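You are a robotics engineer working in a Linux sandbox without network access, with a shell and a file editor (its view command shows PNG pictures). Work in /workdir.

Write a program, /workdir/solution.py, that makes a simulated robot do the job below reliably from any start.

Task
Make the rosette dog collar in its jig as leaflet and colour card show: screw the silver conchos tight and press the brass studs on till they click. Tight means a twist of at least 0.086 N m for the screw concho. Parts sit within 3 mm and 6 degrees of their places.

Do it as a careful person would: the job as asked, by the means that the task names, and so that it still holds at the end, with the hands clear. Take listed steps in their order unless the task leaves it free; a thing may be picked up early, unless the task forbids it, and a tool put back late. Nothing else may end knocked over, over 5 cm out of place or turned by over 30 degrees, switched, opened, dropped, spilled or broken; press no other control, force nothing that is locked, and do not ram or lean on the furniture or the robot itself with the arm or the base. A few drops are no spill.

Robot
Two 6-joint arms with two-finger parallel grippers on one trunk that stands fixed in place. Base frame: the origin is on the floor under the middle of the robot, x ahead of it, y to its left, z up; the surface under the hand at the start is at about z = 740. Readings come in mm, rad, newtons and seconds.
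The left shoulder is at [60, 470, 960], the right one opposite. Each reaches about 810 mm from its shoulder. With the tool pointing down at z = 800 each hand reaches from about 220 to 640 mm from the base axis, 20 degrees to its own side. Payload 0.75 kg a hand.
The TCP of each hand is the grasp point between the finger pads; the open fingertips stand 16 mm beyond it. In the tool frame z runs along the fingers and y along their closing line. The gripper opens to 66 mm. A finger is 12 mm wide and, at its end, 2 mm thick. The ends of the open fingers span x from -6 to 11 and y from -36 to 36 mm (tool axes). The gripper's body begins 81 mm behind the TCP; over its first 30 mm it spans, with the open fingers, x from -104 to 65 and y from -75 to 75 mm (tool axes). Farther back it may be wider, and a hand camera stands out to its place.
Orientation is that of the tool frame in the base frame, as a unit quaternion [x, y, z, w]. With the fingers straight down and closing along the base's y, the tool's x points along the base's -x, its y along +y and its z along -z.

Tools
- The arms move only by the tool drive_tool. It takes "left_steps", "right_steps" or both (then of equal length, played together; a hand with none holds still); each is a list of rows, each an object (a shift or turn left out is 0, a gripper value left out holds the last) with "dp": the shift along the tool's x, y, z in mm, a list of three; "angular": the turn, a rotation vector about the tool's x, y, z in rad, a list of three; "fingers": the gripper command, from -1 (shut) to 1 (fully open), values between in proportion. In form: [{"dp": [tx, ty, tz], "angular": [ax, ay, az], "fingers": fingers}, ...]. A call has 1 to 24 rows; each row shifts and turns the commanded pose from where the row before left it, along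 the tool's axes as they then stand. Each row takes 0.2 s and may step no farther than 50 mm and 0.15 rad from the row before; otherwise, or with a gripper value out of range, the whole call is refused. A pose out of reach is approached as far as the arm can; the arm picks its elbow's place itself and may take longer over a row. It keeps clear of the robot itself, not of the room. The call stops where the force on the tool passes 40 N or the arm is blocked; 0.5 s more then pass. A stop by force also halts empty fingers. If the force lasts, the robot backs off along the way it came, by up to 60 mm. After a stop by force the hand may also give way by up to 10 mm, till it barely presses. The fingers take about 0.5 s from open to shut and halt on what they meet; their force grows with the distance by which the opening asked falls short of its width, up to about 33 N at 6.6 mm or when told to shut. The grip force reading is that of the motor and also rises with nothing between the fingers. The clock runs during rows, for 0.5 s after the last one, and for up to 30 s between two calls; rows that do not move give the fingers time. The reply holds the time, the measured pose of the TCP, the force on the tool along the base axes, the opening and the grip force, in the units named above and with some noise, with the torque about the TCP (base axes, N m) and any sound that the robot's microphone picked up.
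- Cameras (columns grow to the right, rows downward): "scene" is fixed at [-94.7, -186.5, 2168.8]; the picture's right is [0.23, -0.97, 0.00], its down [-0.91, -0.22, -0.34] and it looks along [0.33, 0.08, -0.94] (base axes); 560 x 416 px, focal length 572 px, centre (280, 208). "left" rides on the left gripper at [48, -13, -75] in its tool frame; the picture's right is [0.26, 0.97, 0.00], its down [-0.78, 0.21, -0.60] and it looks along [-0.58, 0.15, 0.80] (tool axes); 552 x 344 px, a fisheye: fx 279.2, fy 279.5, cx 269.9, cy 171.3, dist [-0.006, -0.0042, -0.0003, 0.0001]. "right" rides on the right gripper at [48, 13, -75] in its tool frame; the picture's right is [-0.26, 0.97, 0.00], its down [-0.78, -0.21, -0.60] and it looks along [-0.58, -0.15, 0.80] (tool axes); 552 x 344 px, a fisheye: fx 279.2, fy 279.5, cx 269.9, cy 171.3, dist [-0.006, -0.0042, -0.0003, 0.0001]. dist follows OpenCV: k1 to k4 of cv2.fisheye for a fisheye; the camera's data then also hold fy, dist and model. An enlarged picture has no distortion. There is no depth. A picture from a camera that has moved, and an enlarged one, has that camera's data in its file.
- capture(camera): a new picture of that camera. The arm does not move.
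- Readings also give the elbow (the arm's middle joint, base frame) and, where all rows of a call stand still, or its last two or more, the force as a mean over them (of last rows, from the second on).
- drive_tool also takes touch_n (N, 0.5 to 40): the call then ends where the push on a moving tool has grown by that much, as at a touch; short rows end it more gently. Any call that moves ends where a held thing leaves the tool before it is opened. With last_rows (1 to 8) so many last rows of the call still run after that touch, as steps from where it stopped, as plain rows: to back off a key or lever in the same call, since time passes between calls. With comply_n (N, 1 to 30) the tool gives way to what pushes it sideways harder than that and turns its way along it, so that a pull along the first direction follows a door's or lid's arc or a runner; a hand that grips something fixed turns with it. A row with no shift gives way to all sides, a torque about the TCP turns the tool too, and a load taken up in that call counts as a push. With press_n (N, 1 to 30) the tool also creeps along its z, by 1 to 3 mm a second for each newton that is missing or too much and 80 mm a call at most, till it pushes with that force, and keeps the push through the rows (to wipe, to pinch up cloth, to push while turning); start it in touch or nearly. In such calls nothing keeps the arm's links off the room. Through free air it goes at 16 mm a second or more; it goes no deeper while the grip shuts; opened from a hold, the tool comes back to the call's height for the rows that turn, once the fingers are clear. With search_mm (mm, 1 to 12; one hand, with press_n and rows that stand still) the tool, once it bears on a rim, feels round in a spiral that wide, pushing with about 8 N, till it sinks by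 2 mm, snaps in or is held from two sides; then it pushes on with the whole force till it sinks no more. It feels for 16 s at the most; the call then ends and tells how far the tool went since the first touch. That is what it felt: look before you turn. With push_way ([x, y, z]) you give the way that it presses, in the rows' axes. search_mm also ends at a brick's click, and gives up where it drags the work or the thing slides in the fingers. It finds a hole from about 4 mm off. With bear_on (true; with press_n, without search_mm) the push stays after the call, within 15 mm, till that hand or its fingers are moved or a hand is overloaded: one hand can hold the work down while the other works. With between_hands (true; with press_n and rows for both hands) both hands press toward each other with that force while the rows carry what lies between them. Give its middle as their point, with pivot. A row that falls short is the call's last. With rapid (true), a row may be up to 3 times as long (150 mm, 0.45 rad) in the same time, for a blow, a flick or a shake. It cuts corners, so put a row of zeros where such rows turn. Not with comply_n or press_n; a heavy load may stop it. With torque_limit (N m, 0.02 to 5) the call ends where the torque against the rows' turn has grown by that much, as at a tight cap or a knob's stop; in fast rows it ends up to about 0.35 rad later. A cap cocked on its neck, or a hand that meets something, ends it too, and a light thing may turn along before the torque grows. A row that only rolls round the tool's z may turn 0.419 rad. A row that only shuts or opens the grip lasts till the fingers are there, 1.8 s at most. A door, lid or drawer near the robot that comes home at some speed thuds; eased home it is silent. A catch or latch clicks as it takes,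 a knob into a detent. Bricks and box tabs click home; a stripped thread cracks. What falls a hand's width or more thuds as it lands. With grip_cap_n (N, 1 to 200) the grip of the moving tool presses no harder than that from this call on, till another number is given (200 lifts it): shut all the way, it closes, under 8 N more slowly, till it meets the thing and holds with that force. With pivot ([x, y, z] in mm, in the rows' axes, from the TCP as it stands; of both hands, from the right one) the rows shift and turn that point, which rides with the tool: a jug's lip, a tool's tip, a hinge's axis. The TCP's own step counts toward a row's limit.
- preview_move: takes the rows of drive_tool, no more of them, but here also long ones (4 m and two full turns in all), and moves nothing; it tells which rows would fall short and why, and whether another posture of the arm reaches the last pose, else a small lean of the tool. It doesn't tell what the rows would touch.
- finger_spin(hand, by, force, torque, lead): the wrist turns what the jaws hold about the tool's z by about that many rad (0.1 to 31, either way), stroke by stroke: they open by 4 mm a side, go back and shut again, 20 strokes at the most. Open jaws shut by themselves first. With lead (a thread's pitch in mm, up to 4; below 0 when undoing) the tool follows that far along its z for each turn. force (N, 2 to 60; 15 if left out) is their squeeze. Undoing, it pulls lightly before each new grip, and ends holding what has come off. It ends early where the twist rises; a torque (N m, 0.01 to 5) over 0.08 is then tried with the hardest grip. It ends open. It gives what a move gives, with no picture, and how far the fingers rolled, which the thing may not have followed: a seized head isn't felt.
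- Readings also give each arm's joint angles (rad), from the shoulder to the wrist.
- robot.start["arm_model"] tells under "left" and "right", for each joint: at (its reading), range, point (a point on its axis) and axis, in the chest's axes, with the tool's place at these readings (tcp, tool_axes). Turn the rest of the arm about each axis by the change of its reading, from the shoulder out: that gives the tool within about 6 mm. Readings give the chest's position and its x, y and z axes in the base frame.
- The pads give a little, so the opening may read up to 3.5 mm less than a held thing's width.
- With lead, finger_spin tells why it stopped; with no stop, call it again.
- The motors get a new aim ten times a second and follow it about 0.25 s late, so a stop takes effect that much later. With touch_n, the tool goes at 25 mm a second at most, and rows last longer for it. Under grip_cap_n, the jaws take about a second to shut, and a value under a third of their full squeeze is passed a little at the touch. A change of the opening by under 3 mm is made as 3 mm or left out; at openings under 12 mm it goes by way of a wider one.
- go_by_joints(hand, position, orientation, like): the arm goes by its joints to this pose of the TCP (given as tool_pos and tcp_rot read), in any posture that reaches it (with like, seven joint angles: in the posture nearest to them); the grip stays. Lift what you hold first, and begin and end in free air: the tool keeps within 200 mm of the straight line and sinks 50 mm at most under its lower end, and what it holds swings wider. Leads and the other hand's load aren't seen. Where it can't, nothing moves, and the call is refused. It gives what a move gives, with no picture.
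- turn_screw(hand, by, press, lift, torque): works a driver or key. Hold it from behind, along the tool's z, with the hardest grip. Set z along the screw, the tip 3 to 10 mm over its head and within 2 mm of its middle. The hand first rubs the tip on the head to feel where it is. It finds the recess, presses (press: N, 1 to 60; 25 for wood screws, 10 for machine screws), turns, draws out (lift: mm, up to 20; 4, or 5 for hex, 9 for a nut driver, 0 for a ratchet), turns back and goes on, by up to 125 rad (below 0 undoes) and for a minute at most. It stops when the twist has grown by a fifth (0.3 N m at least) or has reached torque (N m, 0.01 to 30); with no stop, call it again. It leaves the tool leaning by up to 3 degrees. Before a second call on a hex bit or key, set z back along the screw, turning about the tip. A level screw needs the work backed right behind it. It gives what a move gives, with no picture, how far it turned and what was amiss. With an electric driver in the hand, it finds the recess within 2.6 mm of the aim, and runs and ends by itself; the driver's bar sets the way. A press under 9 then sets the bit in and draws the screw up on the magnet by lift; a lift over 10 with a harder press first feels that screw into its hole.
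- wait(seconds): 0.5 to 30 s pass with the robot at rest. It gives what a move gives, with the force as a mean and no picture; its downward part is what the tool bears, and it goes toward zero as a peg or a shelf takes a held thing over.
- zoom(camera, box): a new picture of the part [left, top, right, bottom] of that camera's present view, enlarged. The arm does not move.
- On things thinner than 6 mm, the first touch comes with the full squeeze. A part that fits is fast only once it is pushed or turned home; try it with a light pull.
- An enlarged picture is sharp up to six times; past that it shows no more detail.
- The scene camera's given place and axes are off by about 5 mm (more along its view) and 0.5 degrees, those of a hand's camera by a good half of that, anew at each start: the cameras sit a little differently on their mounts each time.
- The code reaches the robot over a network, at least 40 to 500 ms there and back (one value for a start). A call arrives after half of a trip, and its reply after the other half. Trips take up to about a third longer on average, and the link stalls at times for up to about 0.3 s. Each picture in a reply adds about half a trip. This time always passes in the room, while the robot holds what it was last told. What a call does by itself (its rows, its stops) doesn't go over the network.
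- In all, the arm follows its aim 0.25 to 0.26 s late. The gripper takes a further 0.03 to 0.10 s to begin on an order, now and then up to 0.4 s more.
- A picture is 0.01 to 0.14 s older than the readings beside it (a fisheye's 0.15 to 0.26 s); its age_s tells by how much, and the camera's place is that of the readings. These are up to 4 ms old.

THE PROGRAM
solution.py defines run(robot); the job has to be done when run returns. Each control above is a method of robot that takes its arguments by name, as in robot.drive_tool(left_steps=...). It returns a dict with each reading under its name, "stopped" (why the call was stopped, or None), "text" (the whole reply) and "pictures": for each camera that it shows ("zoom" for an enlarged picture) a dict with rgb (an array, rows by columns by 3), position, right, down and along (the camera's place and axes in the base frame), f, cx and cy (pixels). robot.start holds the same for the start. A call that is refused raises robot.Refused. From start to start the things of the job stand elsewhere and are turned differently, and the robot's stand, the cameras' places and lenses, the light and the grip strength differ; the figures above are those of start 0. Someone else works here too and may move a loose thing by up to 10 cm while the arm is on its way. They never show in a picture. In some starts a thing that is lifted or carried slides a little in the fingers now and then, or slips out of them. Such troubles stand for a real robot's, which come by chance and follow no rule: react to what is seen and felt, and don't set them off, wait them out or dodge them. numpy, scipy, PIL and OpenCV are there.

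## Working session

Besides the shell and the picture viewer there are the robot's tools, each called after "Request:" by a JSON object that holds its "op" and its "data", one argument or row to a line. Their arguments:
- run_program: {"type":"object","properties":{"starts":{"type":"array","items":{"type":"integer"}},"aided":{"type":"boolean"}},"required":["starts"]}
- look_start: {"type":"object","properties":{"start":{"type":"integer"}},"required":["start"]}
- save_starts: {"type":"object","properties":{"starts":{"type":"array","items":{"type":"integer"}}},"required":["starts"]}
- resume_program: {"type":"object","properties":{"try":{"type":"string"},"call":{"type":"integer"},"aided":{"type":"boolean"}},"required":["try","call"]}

Start 0 reads:
t: 0.0
left_tool_pos: [341.8, 92.2, 1024.8]
left_tcp_rot: [0.001, 1.0, 0.005, -0.005]
left_force: [0.5, 0.8, -0.2]
left_wrist_torque: [-0.02, -0.01, 0.0]
left_grip_width: 65.9
left_gripper_force: 0.0
left_joint angles: [0.929, 0.412, 0.0, 1.115, 0.003, 1.63, 0.927]
left_elbow: [164.1, 330.0, 1211.1]
right_tool_pos: [357.0, -218.2, 1060.4]
right_tcp_rot: [-0.001, 1.0, -0.004, -0.004]
right_force: [0.6, 0.7, 0.3]
right_wrist_torque: [-0.04, 0.05, 0.0]
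right_grip_width: 65.9
right_gripper_force: 0.1
right_joint angles: [0.703, 0.11, 0.0, 1.433, 0.0, 1.611, 0.702]
right_elbow: [130.0, -411.0, 1252.0]
chest position: [0.1, -0.1, 959.9]
chest axes: [[1.0, 0.0, 0.0], [0.0, 1.0, 0.0], [0.0, 0.0, 1.0]]
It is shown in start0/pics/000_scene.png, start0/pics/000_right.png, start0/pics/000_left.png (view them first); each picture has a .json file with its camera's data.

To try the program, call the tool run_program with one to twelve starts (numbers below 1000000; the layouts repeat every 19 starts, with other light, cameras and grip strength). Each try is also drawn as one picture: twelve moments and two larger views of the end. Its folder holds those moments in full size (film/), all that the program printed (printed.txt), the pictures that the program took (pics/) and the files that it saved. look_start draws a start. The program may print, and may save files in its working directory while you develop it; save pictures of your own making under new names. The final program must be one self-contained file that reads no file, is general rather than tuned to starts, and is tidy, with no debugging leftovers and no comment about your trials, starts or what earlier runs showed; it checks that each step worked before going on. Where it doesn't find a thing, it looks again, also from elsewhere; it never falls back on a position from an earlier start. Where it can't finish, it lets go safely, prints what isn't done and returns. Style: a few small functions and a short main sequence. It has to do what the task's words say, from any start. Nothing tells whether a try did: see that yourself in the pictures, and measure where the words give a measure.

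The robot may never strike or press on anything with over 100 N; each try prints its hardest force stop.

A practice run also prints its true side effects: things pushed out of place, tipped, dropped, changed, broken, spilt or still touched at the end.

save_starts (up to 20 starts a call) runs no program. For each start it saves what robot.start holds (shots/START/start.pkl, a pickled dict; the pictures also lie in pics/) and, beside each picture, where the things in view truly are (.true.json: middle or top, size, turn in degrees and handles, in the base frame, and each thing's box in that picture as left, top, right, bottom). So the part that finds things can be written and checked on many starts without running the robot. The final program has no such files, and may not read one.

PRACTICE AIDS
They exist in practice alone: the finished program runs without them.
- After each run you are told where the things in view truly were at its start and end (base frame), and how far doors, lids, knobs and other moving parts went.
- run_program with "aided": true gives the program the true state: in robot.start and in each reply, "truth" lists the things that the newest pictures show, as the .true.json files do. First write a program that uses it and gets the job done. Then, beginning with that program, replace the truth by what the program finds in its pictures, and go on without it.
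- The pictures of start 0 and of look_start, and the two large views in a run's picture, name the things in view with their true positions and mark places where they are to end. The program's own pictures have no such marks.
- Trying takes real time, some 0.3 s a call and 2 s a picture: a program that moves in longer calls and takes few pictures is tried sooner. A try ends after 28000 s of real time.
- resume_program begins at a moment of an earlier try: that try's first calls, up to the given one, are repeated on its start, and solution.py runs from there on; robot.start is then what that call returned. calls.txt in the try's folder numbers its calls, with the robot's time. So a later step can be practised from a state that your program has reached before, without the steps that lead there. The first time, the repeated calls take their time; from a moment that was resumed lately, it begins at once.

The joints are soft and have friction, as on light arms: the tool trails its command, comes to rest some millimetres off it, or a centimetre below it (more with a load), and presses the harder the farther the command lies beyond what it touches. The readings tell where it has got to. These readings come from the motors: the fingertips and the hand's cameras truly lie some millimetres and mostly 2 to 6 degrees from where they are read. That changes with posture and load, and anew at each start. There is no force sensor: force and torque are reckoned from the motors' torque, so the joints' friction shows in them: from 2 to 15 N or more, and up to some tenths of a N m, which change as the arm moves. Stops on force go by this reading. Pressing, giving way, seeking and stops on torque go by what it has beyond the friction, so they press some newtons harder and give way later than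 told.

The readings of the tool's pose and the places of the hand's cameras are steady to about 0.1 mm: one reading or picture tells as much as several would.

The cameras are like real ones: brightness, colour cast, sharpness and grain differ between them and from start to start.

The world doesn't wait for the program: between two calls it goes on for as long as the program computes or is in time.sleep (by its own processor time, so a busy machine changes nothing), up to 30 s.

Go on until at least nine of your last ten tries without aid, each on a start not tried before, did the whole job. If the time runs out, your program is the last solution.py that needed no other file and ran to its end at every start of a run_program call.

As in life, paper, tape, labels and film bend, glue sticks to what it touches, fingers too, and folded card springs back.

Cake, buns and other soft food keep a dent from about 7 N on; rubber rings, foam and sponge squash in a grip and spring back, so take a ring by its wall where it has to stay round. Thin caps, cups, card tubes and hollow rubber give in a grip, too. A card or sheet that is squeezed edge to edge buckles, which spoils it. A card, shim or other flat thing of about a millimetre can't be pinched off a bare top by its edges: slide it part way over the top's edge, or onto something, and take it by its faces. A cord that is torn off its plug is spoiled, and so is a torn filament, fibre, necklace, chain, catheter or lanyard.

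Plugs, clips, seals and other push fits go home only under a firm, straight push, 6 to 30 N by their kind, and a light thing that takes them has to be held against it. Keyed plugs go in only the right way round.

```bash
cd /workdir; ls -laR . | head -50; cat start0/pics/*.json; nproc; free -g
```

```text
.:
total 16
drwxr-xr-x  4 agent agent 4096 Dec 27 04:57 .
drwxr-xr-x 22 root  root  4096 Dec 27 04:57 ..
drwxr-xr-x  2 agent agent 4096 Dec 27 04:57 pics
drwxr-xr-x  3 agent agent 4096 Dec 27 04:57 start0

./pics:
total 8
drwxr-xr-x 2 agent agent 4096 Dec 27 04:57 .
drwxr-xr-x 4 agent agent 4096 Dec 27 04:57 ..

./start0:
total 12
drwxr-xr-x 3 agent agent 4096 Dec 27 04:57 .
drwxr-xr-x 4 agent agent 4096 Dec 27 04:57 ..
drwxr-xr-x 2 agent agent 4096 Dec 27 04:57 pics

./start0/pics:
total 924
drwxr-xr-x 2 agent agent   4096 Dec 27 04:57 .
drwxr-xr-x 3 agent agent   4096 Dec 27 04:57 ..
-rw-r--r-- 1 agent agent    272 Jan  1  1970 000_left.json
-rw-r--r-- 1 agent agent 285442 Jan  1  1970 000_left.png
-rw-r--r-- 1 agent agent    275 Jan  1  1970 000_right.json
-rw-r--r-- 1 agent agent 257476 Jan  1  1970 000_right.png
-rw-r--r-- 1 agent agent    193 Jan  1  1970 000_scene.json
-rw-r--r-- 1 agent agent 380417 Jan  1  1970 000_scene.png
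{"position": [294.3, 78.7, 1099.3], "right": [-0.2549, 0.9669, 0.0114], "down": [0.7819, 0.1991, 0.5906], "along": [0.5689, 0.1595, -0.8068], "f": 279.2, "cx": 269.9, "cy": 171.3, "fy": 279.5, "dist": [-0.006, -0.0042, -0.0003, 0.0001], "model": "fisheye", "age_s": 0.215}{"position": [310.4, -205.2, 1134.9], "right": [0.2537, 0.9672, -0.0107], "down": [0.7811, -0.1983, 0.592], "along": [0.5704, -0.1586, -0.8059], "f": 279.2, "cx": 269.9, "cy": 171.3, "fy": 279.5, "dist": [-0.006, -0.0042, -0.0003, 0.0001], "model": "fisheye", "age_s": 0.245}{"position": [-94.7, -186.5, 2168.8], "right": [0.235, -0.972, 0.0], "down": [-0.9137, -0.2209, -0.3411], "along": [0.3315, 0.0802, -0.94], "f": 571.5, "cx": 280.0, "cy": 208.0, "age_s": 0.056}2
               total        used        free      shared  buff/cache   available
Mem:               3           0           3           0           0           3
Swap:              0           0           0
```

View /workdir/start0/pics/000_scene.png

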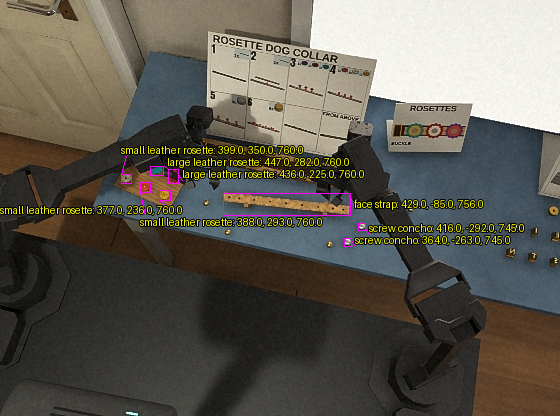

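View /workdir/start0/pics/000_right.png

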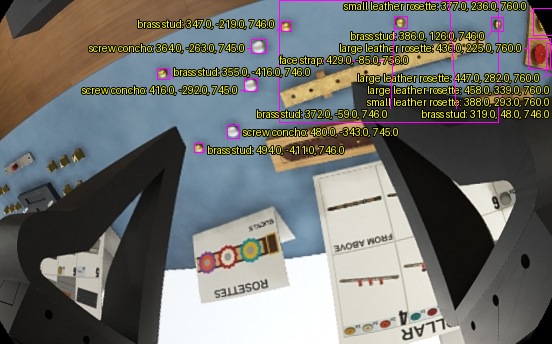

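View /workdir/start0/pics/000_left.png

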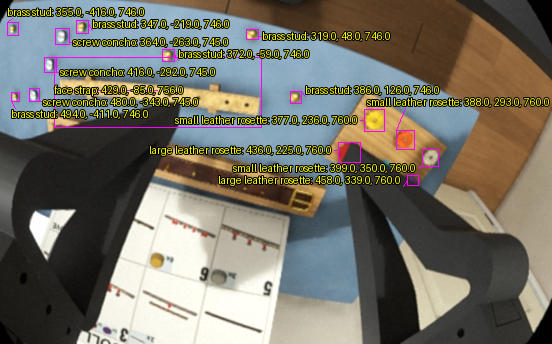

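Request:
{"op": "save_starts", "data": {
  "starts": [0,1,2,3,4,5,6,7,8,9,10,11,12,13,14,15,16,17,18]
}}

```text
shots/0: start.pkl, pics/000_scene.true.json, pics/000_right.true.json, pics/000_left.true.json
shots/1: start.pkl, pics/000_scene.true.json, pics/000_right.true.json, pics/000_left.true.json
shots/2: start.pkl, pics/000_scene.true.json, pics/000_right.true.json, pics/000_left.true.json
shots/3: start.pkl, pics/000_scene.true.json, pics/000_right.true.json, pics/000_left.true.json
shots/4: start.pkl, pics/000_scene.true.json, pics/000_right.true.json, pics/000_left.true.json
shots/5: start.pkl, pics/000_scene.true.json, pics/000_right.true.json, pics/000_left.true.json
shots/6: start.pkl, pics/000_scene.true.json, pics/000_right.true.json, pics/000_left.true.json
shots/7: start.pkl, pics/000_scene.true.json, pics/000_right.true.json, pics/000_left.true.json
shots/8: start.pkl, pics/000_scene.true.json, pics/000_right.true.json, pics/000_left.true.json
shots/9: start.pkl, pics/000_scene.true.json, pics/000_right.true.json, pics/000_left.true.json
shots/10: start.pkl, pics/000_scene.true.json, pics/000_right.true.json, pics/000_left.true.json
shots/11: start.pkl, pics/000_scene.true.json, pics/000_right.true.json, pics/000_left.true.json
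shots/12: start.pkl, pics/000_scene.true.json, pics/000_right.true.json, pics/000_left.true.json
shots/13: start.pkl, pics/000_scene.true.json, pics/000_right.true.json, pics/000_left.true.json
shots/14: start.pkl, pics/000_scene.true.json, pics/000_right.true.json, pics/000_left.true.json
shots/15: start.pkl, pics/000_scene.true.json, pics/000_right.true.json, pics/000_left.true.json
shots/16: start.pkl, pics/000_scene.true.json, pics/000_right.true.json, pics/000_left.true.json
shots/17: start.pkl, pics/000_scene.true.json, pics/000_right.true.json, pics/000_left.true.json
shots/18: start.pkl, pics/000_scene.true.json, pics/000_right.true.json, pics/000_left.true.json
```

```bash
cd /workdir; ls -R shots/0; cat shots/0/pics/000_scene.true.json; echo; cat shots/0/pics/000_left.true.json; echo;  cat shots/0/pics/000_right.true.json; python3 -c "
import pickle
d=pickle.load(open('shots/0/start.pkl','rb'))
for k,v in d.items():
    if k!='pictures': print(k,':',v)
for k,v in d['pictures'].items(): print(k,{a:(b if a!='rgb' else b.shape) for a,b in v.items()})
"; python3 --version; pip list 2>/dev/null
```

```text
shots/0:
pics
start.pkl

shots/0/pics:
000_left.json
000_left.png
000_left.true.json
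000_right.json
000_right.png
000_right.true.json
000_scene.json
000_scene.png
000_scene.true.json
{"time_s": 0.0, "things": [{"name": "face strap", "centre": [429.0, -85.0, 756.0], "size": [336.0, 24.0, 4.0], "yaw": -83.0, "tilt": 0, "foot_top_z": [754.0, 758.0], "box": [223, 193, 350, 215]}, {"name": "large leather rosette", "centre": [447.0, 282.0, 760.0], "size": [38.0, 38.0, 4.0], "yaw": -101.0, "tilt": 0, "foot_top_z": [758.0, 762.0], "box": [150, 166, 163, 175]}, {"name": "large leather rosette", "centre": [436.0, 225.0, 760.0], "size": [38.0, 38.0, 4.0], "yaw": -101.0, "tilt": 0, "foot_top_z": [758.0, 762.0], "box": [168, 169, 178, 183]}, {"name": "large leather rosette", "centre": [458.0, 339.0, 760.0], "size": [38.0, 38.0, 4.0], "yaw": -101.0, "tilt": 0, "foot_top_z": [758.0, 762.0]}, {"name": "small leather rosette", "centre": [377.0, 236.0, 760.0], "size": [27.0, 27.0, 4.0], "yaw": -101.0, "tilt": 0, "foot_top_z": [758.0, 762.0], "box": [159, 190, 170, 200]}, {"name": "small leather rosette", "centre": [399.0, 350.0, 760.0], "size": [27.0, 27.0, 4.0], "yaw": -101.0, "tilt": 0, "foot_top_z": [758.0, 762.0], "box": [121, 174, 131, 183]}, {"name": "small leather rosette", "centre": [388.0, 293.0, 760.0], "size": [27.0, 27.0, 4.0], "yaw": -101.0, "tilt": 0, "foot_top_z": [758.0, 762.0], "box": [140, 182, 150, 192]}, {"name": "screw concho", "centre": [480.0, -343.0, 745.0], "size": [19.0, 19.0, 11.0], "yaw": 40.0, "tilt": 0, "foot_top_z": [740.0, 751.0]}, {"name": "screw concho", "centre": [416.0, -292.0, 745.0], "size": [19.0, 19.0, 11.0], "yaw": 136.0, "tilt": 0, "foot_top_z": [740.0, 751.0], "box": [358, 223, 365, 230]}, {"name": "screw concho", "centre": [364.0, -263.0, 745.0], "size": [19.0, 19.0, 11.0], "yaw": -39.0, "tilt": 0, "foot_top_z": [740.0, 751.0],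 "box": [344, 238, 351, 246]}, {"name": "brass stud", "centre": [386.0, 126.0, 746.0], "size": [14.0, 14.0, 12.0], "yaw": -35.0, "tilt": 0, "foot_top_z": [740.0, 752.0]}, {"name": "brass stud", "centre": [319.0, 48.0, 746.0], "size": [14.0, 14.0, 12.0], "yaw": 32.0, "tilt": 0, "foot_top_z": [740.0, 752.0]}, {"name": "brass stud", "centre": [347.0, -219.0, 746.0], "size": [14.0, 14.0, 12.0], "yaw": -170.0, "tilt": 0, "foot_top_z": [740.0, 752.0]}, {"name": "brass stud", "centre": [494.0, -411.0, 746.0], "size": [14.0, 14.0, 12.0], "yaw": -100.0, "tilt": 0, "foot_top_z": [740.0, 752.0]}, {"name": "brass stud", "centre": [372.0, -59.0, 746.0], "size": [14.0, 14.0, 12.0], "yaw": -155.0, "tilt": 0, "foot_top_z": [740.0, 752.0]}, {"name": "brass stud", "centre": [355.0, -416.0, 746.0], "size": [14.0, 14.0, 12.0], "yaw": 139.0, "tilt": 0, "foot_top_z": [740.0, 752.0]}]}
{"time_s": 0.0, "things": [{"name": "face strap", "centre": [429.0, -85.0, 756.0], "size": [336.0, 24.0, 4.0], "yaw": -83.0, "tilt": 0, "foot_top_z": [754.0, 758.0], "box": [54, 57, 261, 127]}, {"name": "large leather rosette", "centre": [447.0, 282.0, 760.0], "size": [38.0, 38.0, 4.0], "yaw": -101.0, "tilt": 0, "foot_top_z": [758.0, 762.0]}, {"name": "large leather rosette", "centre": [436.0, 225.0, 760.0], "size": [38.0, 38.0, 4.0], "yaw": -101.0, "tilt": 0, "foot_top_z": [758.0, 762.0], "box": [338, 142, 360, 162]}, {"name": "large leather rosette", "centre": [458.0, 339.0, 760.0], "size": [38.0, 38.0, 4.0], "yaw": -101.0, "tilt": 0, "foot_top_z": [758.0, 762.0], "box": [407, 175, 418, 185]}, {"name": "small leather rosette", "centre": [377.0, 236.0, 760.0], "size": [27.0, 27.0, 4.0], "yaw": -101.0, "tilt": 0, "foot_top_z": [758.0, 762.0], "box": [364, 109, 384, 131]}, {"name": "small leather rosette", "centre":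 [399.0, 350.0, 760.0], "size": [27.0, 27.0, 4.0], "yaw": -101.0, "tilt": 0, "foot_top_z": [758.0, 762.0], "box": [422, 149, 438, 166]}, {"name": "small leather rosette", "centre": [388.0, 293.0, 760.0], "size": [27.0, 27.0, 4.0], "yaw": -101.0, "tilt": 0, "foot_top_z": [758.0, 762.0], "box": [396, 130, 414, 149]}, {"name": "screw concho", "centre": [480.0, -343.0, 745.0], "size": [19.0, 19.0, 11.0], "yaw": 40.0, "tilt": 0, "foot_top_z": [740.0, 751.0], "box": [29, 88, 39, 101]}, {"name": "screw concho", "centre": [416.0, -292.0, 745.0], "size": [19.0, 19.0, 11.0], "yaw": 136.0, "tilt": 0, "foot_top_z": [740.0, 751.0], "box": [44, 57, 56, 72]}, {"name": "screw concho", "centre": [364.0, -263.0, 745.0], "size": [19.0, 19.0, 11.0], "yaw": -39.0, "tilt": 0, "foot_top_z": [740.0, 751.0], "box": [55, 28, 69, 44]}, {"name": "brass stud", "centre": [386.0, 126.0, 746.0], "size": [14.0, 14.0, 12.0], "yaw": -35.0, "tilt": 0, "foot_top_z": [740.0, 752.0], "box": [290, 91, 301, 103]}, {"name": "brass stud", "centre": [319.0, 48.0, 746.0], "size": [14.0, 14.0, 12.0], "yaw": 32.0, "tilt": 0, "foot_top_z": [740.0, 752.0], "box": [246, 29, 258, 39]}, {"name": "brass stud", "centre": [347.0, -219.0, 746.0], "size": [14.0, 14.0, 12.0], "yaw": -170.0, "tilt": 0, "foot_top_z": [740.0, 752.0], "box": [76, 20, 88, 33]}, {"name": "brass stud", "centre": [494.0, -411.0, 746.0], "size": [14.0, 14.0, 12.0], "yaw": -100.0, "tilt": 0, "foot_top_z": [740.0, 752.0], "box": [11, 92, 19, 101]}, {"name": "brass stud", "centre": [372.0, -59.0, 746.0], "size": [14.0, 14.0, 12.0], "yaw": -155.0, "tilt": 0, "foot_top_z": [740.0, 752.0], "box": [162, 49, 174, 61]}, {"name": "brass stud", "centre": [355.0, -416.0, 746.0], "size": [14.0, 14.0, 12.0], "yaw": 139.0, "tilt": 0, "foot_top_z": [740.0, 752.0], "box":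 [7, 22, 18, 35]}]}
{"time_s": 0.0, "things": [{"name": "face strap", "centre": [429.0, -85.0, 756.0], "size": [336.0, 24.0, 4.0], "yaw": -83.0, "tilt": 0, "foot_top_z": [754.0, 758.0], "box": [279, 0, 498, 122]}, {"name": "large leather rosette", "centre": [447.0, 282.0, 760.0], "size": [38.0, 38.0, 4.0], "yaw": -101.0, "tilt": 0, "foot_top_z": [758.0, 762.0], "box": [546, 43, 566, 74]}, {"name": "large leather rosette", "centre": [436.0, 225.0, 760.0], "size": [38.0, 38.0, 4.0], "yaw": -101.0, "tilt": 0, "foot_top_z": [758.0, 762.0], "box": [528, 38, 550, 69]}, {"name": "large leather rosette", "centre": [458.0, 339.0, 760.0], "size": [38.0, 38.0, 4.0], "yaw": -101.0, "tilt": 0, "foot_top_z": [758.0, 762.0], "box": [562, 54, 571, 74]}, {"name": "small leather rosette", "centre": [377.0, 236.0, 760.0], "size": [27.0, 27.0, 4.0], "yaw": -101.0, "tilt": 0, "foot_top_z": [758.0, 762.0], "box": [533, 8, 552, 35]}, {"name": "small leather rosette", "centre": [399.0, 350.0, 760.0], "size": [27.0, 27.0, 4.0], "yaw": -101.0, "tilt": 0, "foot_top_z": [758.0, 762.0]}, {"name": "small leather rosette", "centre": [388.0, 293.0, 760.0], "size": [27.0, 27.0, 4.0], "yaw": -101.0, "tilt": 0, "foot_top_z": [758.0, 762.0], "box": [552, 19, 562, 38]}, {"name": "screw concho", "centre": [480.0, -343.0, 745.0], "size": [19.0, 19.0, 11.0], "yaw": 40.0, "tilt": 0, "foot_top_z": [740.0, 751.0], "box": [227, 125, 239, 138]}, {"name": "screw concho", "centre": [416.0, -292.0, 745.0], "size": [19.0, 19.0, 11.0], "yaw": 136.0, "tilt": 0, "foot_top_z": [740.0, 751.0], "box": [244, 78, 257, 91]}, {"name": "screw concho", "centre": [364.0, -263.0, 745.0], "size": [19.0, 19.0, 11.0], "yaw": -39.0, "tilt": 0, "foot_top_z": [740.0, 751.0], "box": [251, 39, 266, 53]}, {"name": "brass stud", "centre": [386.0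, 126.0, 746.0], "size": [14.0, 14.0, 12.0], "yaw": -35.0, "tilt": 0, "foot_top_z": [740.0, 752.0], "box": [491, 17, 503, 31]}, {"name": "brass stud", "centre": [319.0, 48.0, 746.0], "size": [14.0, 14.0, 12.0], "yaw": 32.0, "tilt": 0, "foot_top_z": [740.0, 752.0], "box": [448, -24, 464, -9]}, {"name": "brass stud", "centre": [347.0, -219.0, 746.0], "size": [14.0, 14.0, 12.0], "yaw": -170.0, "tilt": 0, "foot_top_z": [740.0, 752.0], "box": [281, 21, 291, 31]}, {"name": "brass stud", "centre": [494.0, -411.0, 746.0], "size": [14.0, 14.0, 12.0], "yaw": -100.0, "tilt": 0, "foot_top_z": [740.0, 752.0], "box": [194, 143, 203, 152]}, {"name": "brass stud", "centre": [372.0, -59.0, 746.0], "size": [14.0, 14.0, 12.0], "yaw": -155.0, "tilt": 0, "foot_top_z": [740.0, 752.0], "box": [394, 16, 407, 28]}, {"name": "brass stud", "centre": [355.0, -416.0, 746.0], "size": [14.0, 14.0, 12.0], "yaw": 139.0, "tilt": 0, "foot_top_z": [740.0, 752.0], "box": [157, 68, 169, 79]}]}stopped : None
text : t: 0.0
left_tool_pos: [341.8, 92.2, 1024.8]
left_tcp_rot: [0.001, 1.0, 0.005, -0.005]
left_force: [0.5, 0.8, -0.2]
left_wrist_torque: [-0.02, -0.01, 0.0]
left_grip_width: 65.9
left_gripper_force: 0.0
left_joint angles: [0.929, 0.412, 0.0, 1.115, 0.003, 1.63, 0.927]
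left_elbow: [164.1, 330.0, 1211.1]
right_tool_pos: [357.0, -218.2, 1060.4]
right_tcp_rot: [-0.001, 1.0, -0.004, -0.004]
right_force: [0.6, 0.7, 0.3]
right_wrist_torque: [-0.04, 0.05, 0.0]
right_grip_width: 65.9
right_gripper_force: 0.1
right_joint angles: [0.703, 0.11, 0.0, 1.433, 0.0, 1.611, 0.702]
right_elbow: [130.0, -411.0, 1252.0]
chest position: [0.1, -0.1, 959.9]
chest axes: [[1.0, 0.0, 0.0], [0.0, 1.0, 0.0], [0.0, 0.0, 1.0]]
t : 0.0
left_tool_pos : [341.8, 92.2, 1024.8]
left_tcp_rot : [0.001, 1.0, 0.005, -0.005]
left_force : [0.5, 0.8, -0.2]
left_wrist_torque : [-0.02, -0.01, 0.0]
left_grip_width : 65.9
left_gripper_force : 0.0
left_joint angles : [0.929, 0.412, 0.0, 1.115, 0.003, 1.63, 0.927]
left_elbow : [164.1, 330.0, 1211.1]
right_tool_pos : [357.0, -218.2, 1060.4]
right_tcp_rot : [-0.001, 1.0, -0.004, -0.004]
right_force : [0.6, 0.7, 0.3]
right_wrist_torque : [-0.04, 0.05, 0.0]
right_grip_width : 65.9
right_gripper_force : 0.1
right_joint angles : [0.703, 0.11, 0.0, 1.433, 0.0, 1.611, 0.702]
right_elbow : [130.0, -411.0, 1252.0]
chest position : [0.1, -0.1, 959.9]
chest axes : [[1.0, 0.0, 0.0], [0.0, 1.0, 0.0], [0.0, 0.0, 1.0]]
arm_model : {'left': {'at': [0.92921, 0.4112, 0.0, 1.11509, 0.00279, 1.62961, 0.92694], 'range': [[-3.05433, 3.05433], [-1.81514, 1.22173], [0.0, 0.0], [0.03491, 3.10669], [-3.05433, 3.05433], [-1.8326, 2.19911], [-3.05433, 3.05433]], 'point': [[60.0, 470.0, -48.0], [60.0, 470.0, 0.0], [60.0, 470.0, 0.0], [164.4, 330.2, 251.2], [284.0, 170.1, 260.1], [343.8, 90.1, 264.5], [342.7, 91.1, 159.8]], 'axis': [[0.0, 0.0, -1.0], [0.8011, 0.5985, 0.0], [0.0, 0.0, 0.0], [0.8011, 0.5985, 0.0], [-0.5979, 0.8003, -0.0445], [0.8012, 0.5984, -0.0027], [0.0107, -0.0098, 0.9999]], 'slides': [False, False, False, False, False, False, False], 'tcp': [341.8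, 92.1, 64.8], 'tool_axes': [[-1.0, 0.0015, 0.0099], [0.0016, 1.0, 0.0098], [-0.0099, 0.0098, -0.9999]]}, 'right': {'at': [0.70372, 0.10943, 0.0, 1.43326, -0.00035, 1.61129, 0.70145], 'range': [[-3.05433, 3.05433], [-1.81514, 1.22173], [0.0, 0.0], [0.03491, 3.10669], [-3.05433, 3.05433], [-1.8326, 2.19911], [-3.05433, 3.05433]], 'point': [[60.0, -470.0, -48.1], [60.0, -470.0, 0.0], [60.0, -470.0, 0.0], [130.1, -410.5, 291.7], [282.5, -281.1, 297.3], [358.7, -216.5, 300.2], [357.8, -217.3, 195.4]], 'axis': [[0.0, 0.0, 1.0], [-0.6471, 0.7624, 0.0], [0.0, 0.0, 0.0], [-0.6471, 0.7624, 0.0], [0.7621, 0.6468, 0.0282], [-0.6471, 0.7624, -0.0003], [-0.0091, -0.0082, -0.9999]], 'slides': [False, False, False, False, False, False, False], 'tcp': [357.0, -218.1, 100.4], 'tool_axes': [[-1.0, -0.0016, 0.0084], [-0.0016, 1.0, -0.0081], [-0.0084, -0.0082, -0.9999]]}}
scene {'position': array([ -94.7, -186.5, 2168.8]), 'right': array([ 0.235, -0.972,  0.   ]), 'down': array([-0.9137, -0.2209, -0.3411]), 'along': array([ 0.3315,  0.0802, -0.94  ]), 'f': 571.5, 'cx': 280.0, 'cy': 208.0, 'age_s': 0.056, 'rgb': (416, 560, 3)}
right {'position': array([ 310.4, -205.2, 1134.9]), 'right': array([ 0.2537,  0.9672, -0.0107]), 'down': array([ 0.7811, -0.1983,  0.592 ]), 'along': array([ 0.5704, -0.1586, -0.8059]), 'f': 279.2, 'cx': 269.9, 'cy': 171.3, 'fy': 279.5, 'dist': array([-0.006 , -0.0042, -0.0003,  0.0001]), 'model': 'fisheye', 'age_s': 0.245, 'rgb': (344, 552, 3)}
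left {'position': array([ 294.3,   78.7, 1099.3]), 'right': array([-0.2549,  0.9669,  0.0114]), 'down': array([0.7819, 0.1991, 0.5906]), 'along': array([ 0.5689,  0.1595, -0.8068]), 'f': 279.2, 'cx': 269.9, 'cy': 171.3, 'fy': 279.5, 'dist': array([-0.006 , -0.0042, -0.0003,  0.0001]), 'model': 'fisheye', 'age_s': 0.215, 'rgb': (344, 552, 3)}
Python 3.13.15
```

```bash
cd /workdir; python3 -c "
import numpy, scipy, cv2, PIL; print(numpy.__version__, scipy.__version__, cv2.__version__, PIL.__version__)
import pickle, numpy as np
from PIL import Image
for g in range(4):
    ims=[pickle.load(open(f'shots/{s}/start.pkl','rb'))['pictures']['scene']['rgb'] for s in range(g*6,min(19,g*6+6))]
    while len(ims)<6: ims.append(ims[0]*0)
    Image.fromarray(np.vstack([np.hstack(ims[:3]),np.hstack(ims[3:])])).save(f'/tmp/sc{g}.png')
"; python3 -c "import matplotlib" ; python3 -c "import torch"; python3 -c "import sklearn"; which gcc g++
```

```text
2.3.5 1.16.1 4.12.0 12.3.0Traceback (most recent call last):
  File "<string>", line 1, in <module>
    import matplotlib
ModuleNotFoundError: No module named 'matplotlib'
Traceback (most recent call last):
  File "<string>", line 1, in <module>
    import torch
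ModuleNotFoundError: No module named 'torch'
Traceback (most recent call last):
  File "<string>", line 1, in <module>
    import sklearn
ModuleNotFoundError: No module named 'sklearn'
which: no gcc in (/usr/local/sbin:/usr/local/bin:/usr/sbin:/usr/bin:/sbin:/bin)
which: no g++ in (/usr/local/sbin:/usr/local/bin:/usr/sbin:/usr/bin:/sbin:/bin)
```

View /tmp/sc0.png

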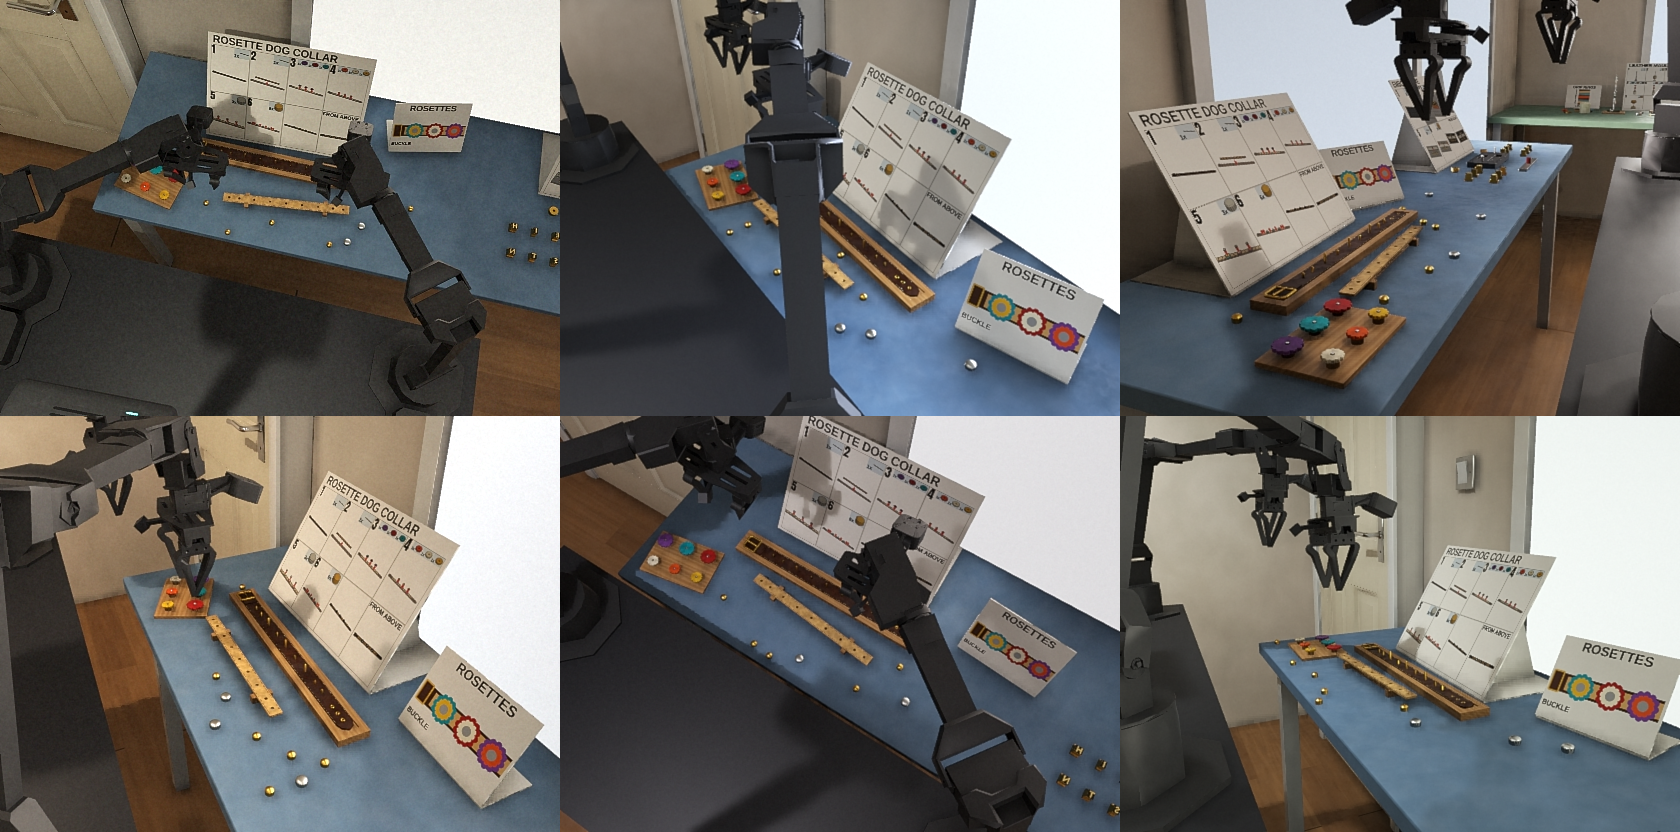

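View /tmp/sc1.png

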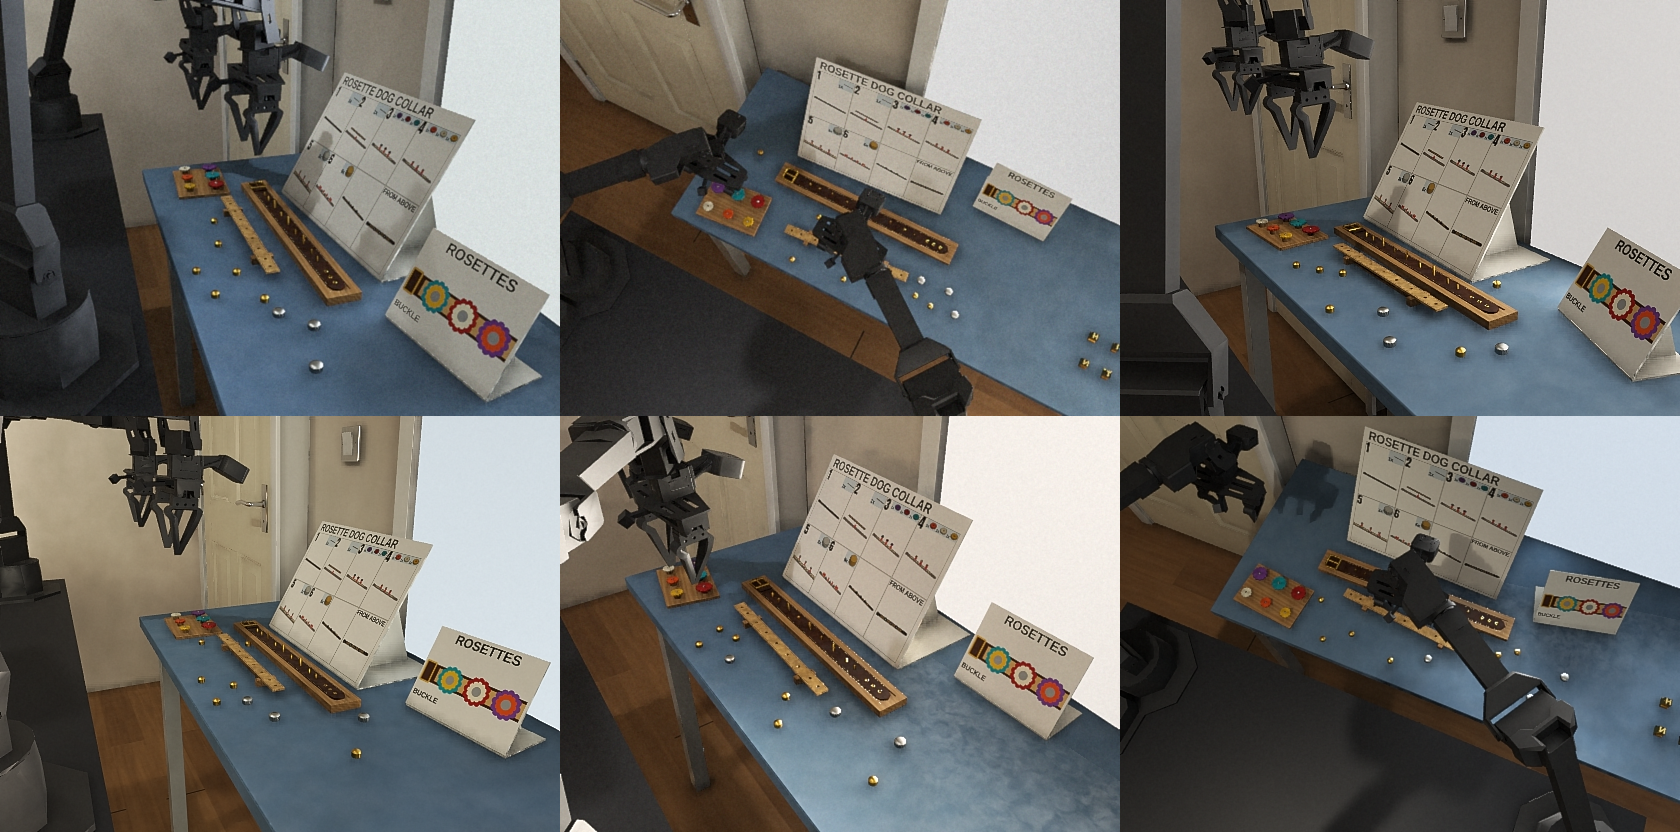

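View /tmp/sc2.png

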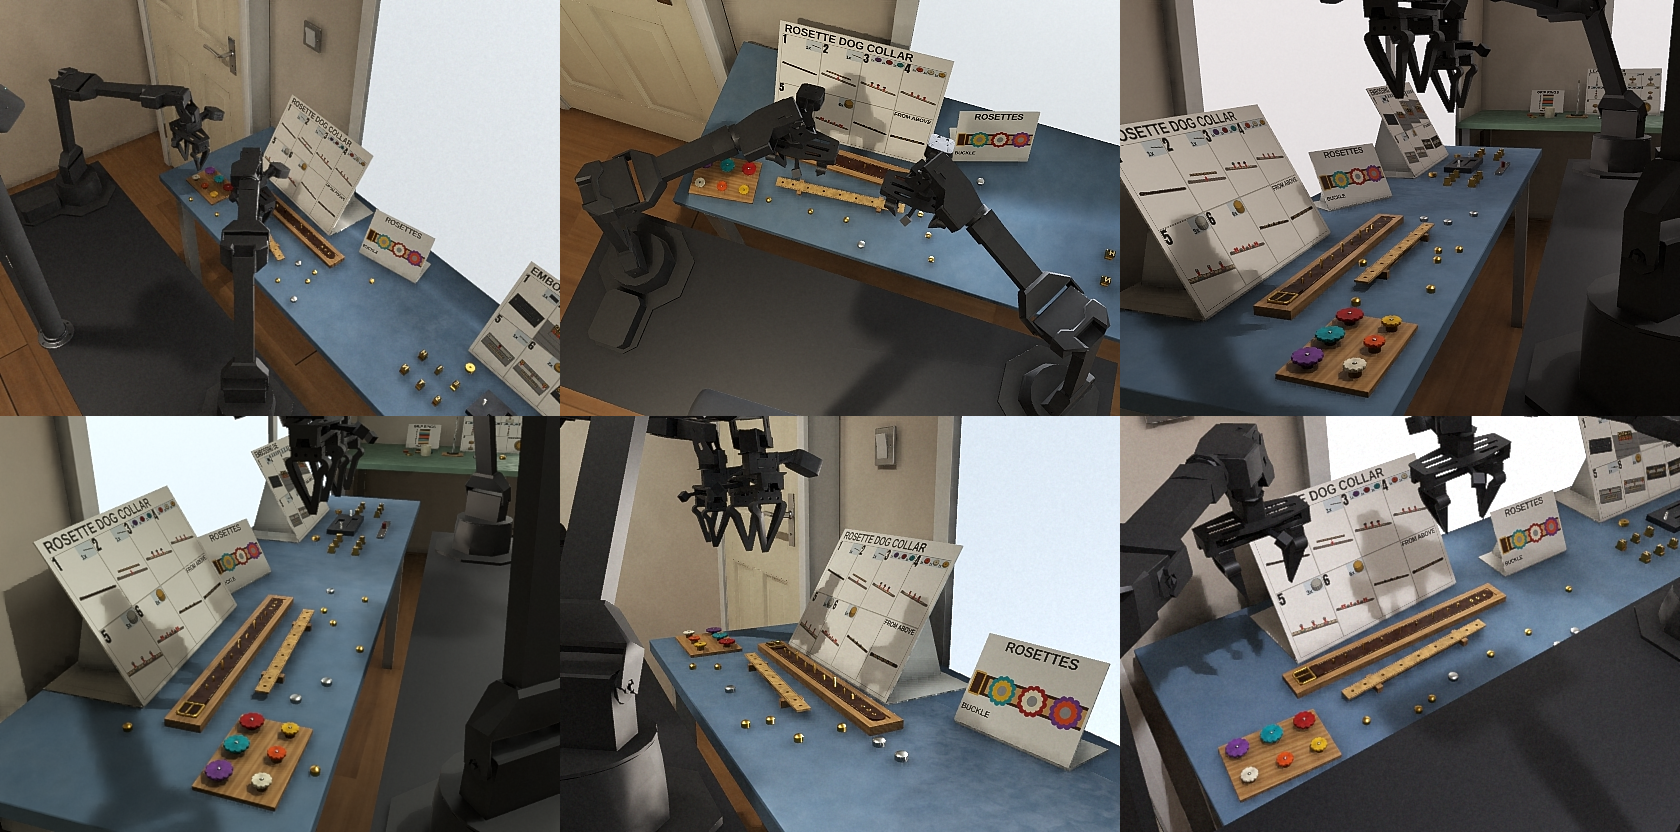

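```bash
cd /workdir; cat > /tmp/tab.py <<'E'
import json,pickle,numpy as np
for s in range(19):
    d=pickle.load(open(f'shots/{s}/start.pkl','rb'))
    T={}
    for c in ['scene','left','right']:
        for t in json.load(open(f'shots/{s}/pics/000_{c}.true.json'))['things']:
            T[(t['name'],tuple(t['centre']))]=t
    print('==',s,'L',d['left_tool_pos'],'R',d['right_tool_pos'],'chest',d['chest position'],d['chest axes'][0],'cam',d['pictures']['scene']['position'],d['pictures']['scene']['f'],d['pictures']['left']['f'],d['pictures']['right']['f'])
    names=sorted(set(k[0] for k in T))
    for n in names:
        print('  ',n,[ (tuple(int(x) for x in t['centre']),int(t['yaw'])) if 'strap' in n or 'ros' in n else tuple(int(x) for x in t['centre'][:2]) for k,t in T.items() if k[0]==n])
E
python3 /tmp/tab.py
```

```text
== 0 L [341.8, 92.2, 1024.8] R [357.0, -218.2, 1060.4] chest [0.1, -0.1, 959.9] [1.0, 0.0, 0.0] cam [ -94.7 -186.5 2168.8] 571.5 279.2 279.2
   brass stud [(386, 126), (319, 48), (347, -219), (494, -411), (372, -59), (355, -416)]
   face strap [((429, -85, 756), -83)]
   large leather rosette [((447, 282, 760), -101), ((436, 225, 760), -101), ((458, 339, 760), -101)]
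   screw concho [(480, -343), (416, -292), (364, -263)]
   small leather rosette [((377, 236, 760), -101), ((399, 350, 760), -101), ((388, 293, 760), -101)]
== 1 L [414.8, 424.4, 986.1] R [288.1, -35.3, 1044.9] chest [0.2, 0.0, 960.1] [1.0, 0.0, 0.0] cam [ -96.6 -735.2 1511.3] 555.1 279.2 279.2
   brass stud [(468, 367), (391, -47), (261, -14), (359, -166), (240, 151), (284, 151)]
   face strap [((342, 31, 756), -88)]
   large leather rosette [((342, 311, 760), -103), ((329, 255, 760), -103), ((356, 368, 760), -103)]
   screw concho [(317, -243), (411, -391), (280, -202)]
   small leather rosette [((271, 269, 760), -103), ((297, 382, 760), -103), ((284, 325, 760), -103)]
== 2 L [373.2, 189.1, 1022.3] R [272.7, -100.5, 1080.4] chest [-0.1, -0.0, 959.9] [1.0, 0.0, 0.0] cam [ 149.6  848.3 1085. ] 571.5 279.2 279.2
   brass stud [(430, 45), (610, 303), (451, 177), (529, -201), (494, -177)]
   face strap [((507, 35, 756), -87)]
   large leather rosette [((489, 305, 760), -92), ((488, 247, 760), -92), ((491, 363, 760), -92)]
   rosette board [((459, 306, 752), -92)]
   screw concho [(412, -36), (428, -282), (596, -427)]
   small leather rosette [((428, 249, 760), -92), ((431, 365, 760), -92), ((429, 307, 760), -92)]
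== 3 L [274.5, 94.4, 1060.3] R [327.2, -135.0, 1016.3] chest [0.1, 0.1, 960.0] [1.0, 0.0, 0.0] cam [ 165.  -828.1 1392. ] 550.1 279.2 279.2
   brass stud [(386, -47), (396, -222), (552, 246), (470, -318), (430, -282), (371, -332)]
   face strap [((439, -32, 756), -89)]
   large leather rosette [((443, 243, 760), -114), ((419, 190, 760), -114), ((466, 297, 760), -114)]
   screw concho [(343, -168), (383, -110), (422, -335)]
   small leather rosette [((364, 215, 760), -114), ((411, 321, 760), -114), ((388, 268, 760), -114)]
== 4 L [354.2, 223.2, 1071.5] R [338.0, -104.9, 1043.9] chest [0.1, 0.1, 960.3] [1.0, 0.0004, 0.0] cam [  16.6 -216.6 1829.6] 503.9 279.2 279.2
   brass stud [(228, 91), (288, 264), (268, -115), (232, 136), (362, -172)]
   face strap [((352, 57, 756), -96)]
   large leather rosette [((340, 410, 760), -80), ((351, 352, 760), -80), ((330, 467, 760), -80)]
   screw concho [(258, 29), (300, -222), (362, -307)]
   small leather rosette [((292, 342, 760), -80), ((271, 456, 760), -80), ((281, 399, 760), -80)]
   strap rest [((352, 57, 747), -96)]
== 5 L [336.7, 111.2, 1033.8] R [373.6, -186.7, 982.3] chest [0.1, -0.1, 960.1] [1.0, 0.0, 0.0] cam [ 114.9 -988.1 1086.2] 508.1 279.2 279.2
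   brass stud [(396, 384), (386, 165), (405, 51), (392, -58), (366, -107), (493, -208)]
   face strap [((507, -24, 756), -87)]
   large leather rosette [((502, 263, 760), -92), ((500, 205, 760), -92), ((504, 321, 760), -92)]
   screw concho [(639, -459), (481, -275), (586, -403)]
   small leather rosette [((440, 207, 760), -92), ((444, 323, 760), -92), ((442, 265, 760), -92)]
== 6 L [347.9, 65.3, 987.2] R [376.3, -235.5, 987.8] chest [0.0, 0.0, 960.0] [1.0, 0.0, 0.0] cam [  147.  -1017.4  1235.5] 561.0 279.2 279.2
   brass stud [(342, -97), (357, 4), (369, -300), (298, -263), (284, -181), (349, -206)]
   face strap [((403, -75, 756), -90)]
   large leather rosette [((403, 222, 760), -94), ((399, 164, 760), -94), ((408, 280, 760), -94)]
   screw concho [(378, -343), (386, -474), (417, -389)]
   small leather rosette [((339, 169, 760), -94), ((348, 284, 760), -94), ((344, 227, 760), -94)]
== 7 L [350.0, 229.4, 1053.7] R [343.4, -84.8, 1000.3] chest [0.1, -0.0, 960.1] [1.0, 0.0004, 0.0] cam [  47.5 -222.5 2168.8] 571.5 279.2 279.2
   brass stud [(336, 70), (351, -72), (564, 294), (396, -252), (390, -296), (470, 62)]
   face strap [((414, -47, 756), -86)]
   large leather rosette [((424, 281, 760), -85), ((430, 223, 760), -85), ((419, 338, 760), -85)]
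   screw concho [(444, -322), (439, -248), (397, -359)]
   small leather rosette [((370, 217, 760), -85), ((359, 333, 760), -85), ((365, 275, 760), -85)]
== 8 L [359.4, 213.9, 1046.7] R [332.5, -119.7, 1032.3] chest [-0.1, -0.1, 960.0] [1.0, 0.0, 0.0] cam [  29.2 -814.6 1171.7] 571.5 279.2 279.2
   brass stud [(385, -58), (440, 92), (670, -139), (479, -274), (412, 137), (468, 55)]
   face strap [((518, -7, 756), -89)]
   large leather rosette [((498, 324, 760), -86), ((503, 266, 760), -86), ((494, 382, 760), -86)]
   screw concho [(532, -299), (452, -113), (412, -196)]
   small leather rosette [((443, 262, 760), -86), ((434, 377, 760), -86), ((438, 319, 760), -86)]
== 9 L [339.7, 244.6, 1031.4] R [335.6, -113.0, 1026.2] chest [0.1, -0.1, 960.1] [1.0, 0.0, 0.0] cam [ 152.1 -934.5 1147.8] 513.3 279.2 279.2
   brass stud [(440, -78), (390, -29), (389, -132), (450, 181), (525, -376), (546, 128)]
   face strap [((501, 16, 756), -90)]
   large leather rosette [((492, 315, 760), -92), ((490, 257, 760), -92), ((494, 373, 760), -92)]
   screw concho [(441, -150), (596, -286), (461, -224)]
   small leather rosette [((430, 259, 760), -92), ((435, 375, 760), -92), ((432, 317, 760), -92)]
== 10 L [366.7, 201.9, 1007.3] R [322.1, -146.5, 1040.3] chest [0.1, -0.1, 960.0] [1.0, 0.0, 0.0] cam [ 103.6 -826.  1422.7] 571.5 279.2 279.2
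   brass stud [(444, 90), (458, 43), (388, 65), (407, -213), (464, -397), (452, -163)]
   face strap [((507, -34, 756), -91)]
   large leather rosette [((489, 293, 760), -102), ((477, 237, 760), -102), ((502, 350, 760), -102)]
   screw concho [(418, -11), (501, -245), (547, -361)]
   small leather rosette [((418, 249, 760), -102), ((443, 363, 760), -102), ((431, 306, 760), -102)]
== 11 L [406.7, 371.0, 1017.5] R [352.5, -26.2, 956.9] chest [0.2, 0.2, 959.8] [1.0, 0.0, 0.0] cam [   5.7 -149.6 1833.4] 474.4 279.2 279.2
   brass stud [(384, 222), (440, -278), (330, 113), (303, -2), (415, -238), (291, 172)]
   face strap [((407, 3, 756), -95)]
   large leather rosette [((379, 335, 760), -96), ((373, 277, 760), -96), ((385, 392, 760), -96)]
   screw concho [(423, -400), (343, -340), (341, -84)]
   small leather rosette [((314, 283, 760), -96), ((325, 398, 760), -96), ((319, 340, 760), -96)]
== 12 L [318.8, 155.4, 1061.6] R [342.8, -87.8, 1006.2] chest [0.0, 0.1, 960.0] [1.0, 0.0004, 0.0] cam [ -270.5 -1015.   2080.4] 571.5 279.2 279.2
   brass stud [(376, 329), (407, 212), (398, -139), (468, -195), (623, -310), (507, -181)]
   face strap [((488, 78, 756), -102)]
   large leather rosette [((504, 348, 760), -89), ((505, 290, 760), -89), ((503, 406, 760), -89)]
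   screw concho [(415, 51), (393, -223), (490, -122)]
   small leather rosette [((446, 289, 760), -89), ((443, 405, 760), -89), ((444, 347, 760), -89)]
== 13 L [313.7, 165.0, 1086.5] R [280.5, -75.1, 1085.4] chest [-0.0, 0.0, 960.0] [1.0, 0.0, 0.0] cam [ -97.2  -52.9 2123.1] 571.5 279.2 279.2
   brass stud [(338, 73), (411, -103), (363, -137), (332, 168), (329, 281), (305, -160)]
   face strap [((394, 108, 756), -85)]
   large leather rosette [((382, 413, 760), -82), ((390, 355, 760), -82), ((374, 470, 760), -82)]
   screw concho [(287, 18), (546, -229), (419, -274)]
   small leather rosette [((330, 347, 760), -82), ((314, 462, 760), -82), ((322, 405, 760), -82)]
== 14 L [343.4, 239.7, 1063.3] R [350.3, -52.8, 1020.6] chest [-0.2, 0.1, 960.1] [1.0, 0.0, 0.0] cam [ 126.   907.7 1086.5] 571.5 279.2 279.2
   brass stud [(346, -83), (381, -66), (440, 191), (370, -17), (492, 34), (347, 113)]
   face strap [((443, -26, 756), -93)]
   large leather rosette [((420, 322, 760), -92), ((418, 264, 760), -92), ((422, 379, 760), -92)]
   screw concho [(466, -264), (409, -254), (368, -334)]
   small leather rosette [((358, 265, 760), -92), ((362, 381, 760), -92), ((360, 323, 760), -92)]
== 15 L [315.1, 162.8, 1083.4] R [336.3, -110.2, 1047.3] chest [-0.2, 0.0, 960.0] [1.0, 0.0, 0.0] cam [ 145.8  864.8 1244.4] 548.4 279.2 279.2
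   brass stud [(272, -60), (567, 289), (271, 300), (345, -159), (301, -303), (378, -215)]
   face strap [((401, -15, 756), -89)]
   large leather rosette [((387, 296, 760), -92), ((384, 238, 760), -92), ((389, 354, 760), -92)]
   screw concho [(343, 140), (307, 74), (389, -331)]
   small leather rosette [((324, 240, 760), -92), ((329, 356, 760), -92), ((327, 298, 760), -92)]
== 16 L [353.8, 223.1, 1004.3] R [346.1, -73.2, 1021.8] chest [0.1, -0.2, 960.0] [1.0, 0.0, 0.0] cam [  62.8 -920.1 1104.5] 571.5 279.2 279.2
   brass stud [(295, 196), (340, 172), (429, -208), (355, -212), (341, -132), (302, -128)]
   face strap [((405, 26, 756), -94)]
   large leather rosette [((396, 356, 760), -90), ((396, 298, 760), -90), ((397, 414, 760), -90)]
   screw concho [(459, -328), (454, -276), (325, 34)]
   small leather rosette [((336, 298, 760), -90), ((337, 414, 760), -90), ((336, 356, 760), -90)]
== 17 L [368.1, 199.3, 1035.9] R [278.9, -79.2, 1082.4] chest [0.0, 0.2, 959.8] [1.0, 0.0004, 0.0] cam [-284.9  430.6 1493.9] 571.5 279.2 279.2
   brass stud [(258, 5), (290, 93), (265, -30), (299, -305), (354, -486), (293, -197)]
   face strap [((360, -70, 756), -88)]
   large leather rosette [((345, 243, 760), -95), ((340, 185, 760), -95), ((349, 301, 760), -95)]
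   screw concho [(245, -384), (235, -323), (287, -97)]
   small leather rosette [((280, 190, 760), -95), ((290, 306, 760), -95), ((285, 248, 760), -95)]
== 18 L [348.0, 232.0, 1057.6] R [337.6, -104.2, 1026.7] chest [-0.1, 0.1, 959.8] [1.0, 0.0004, 0.0] cam [ 127.4 -915.4 1134.3] 571.5 279.2 279.2
   brass stud [(288, 89), (346, -177), (360, 24), (306, -57), (320, 115), (296, -101)]
   face strap [((404, 11, 756), -90)]
   large leather rosette [((364, 305, 760), -86), ((369, 247, 760), -86), ((360, 363, 760), -86)]
   screw concho [(381, -235), (337, -244), (493, -286)]
   small leather rosette [((309, 242, 760), -86), ((300, 358, 760), -86), ((304, 300, 760), -86)]
```

Request:
{"op": "look_start", "data": {
  "start": 3
}}

```text
t: 0.0
left_tool_pos: [274.5, 94.4, 1060.3]
left_tcp_rot: [0.0, 1.0, 0.005, -0.003]
left_force: [0.4, 0.6, 0.0]
left_wrist_torque: [0.0, 0.01, -0.03]
left_grip_width: 66.1
left_gripper_force: 0.0
left_joint angles: [1.052, 0.265, 0.0, 1.218, 0.0, 1.672, 1.051]
left_elbow: [127.0, 352.0, 1233.9]
right_tool_pos: [327.2, -135.0, 1016.3]
right_tcp_rot: [-0.001, 1.0, -0.004, -0.003]
right_force: [-0.3, 0.3, -0.8]
right_wrist_torque: [-0.05, 0.02, -0.01]
right_grip_width: 66.1
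right_gripper_force: 0.0
right_joint angles: [0.897, 0.248, 0.0, 1.389, 0.002, 1.515, 0.895]
right_elbow: [141.8, -366.9, 1236.0]
chest position: [0.1, 0.1, 960.0]
chest axes: [[1.0, 0.0, 0.0], [0.0, 1.0, 0.0], [0.0, 0.0, 1.0]]
pictures: runs/002_start3/pics/000_scene.png, runs/002_start3/pics/000_right.png, runs/002_start3/pics/000_left.png
```

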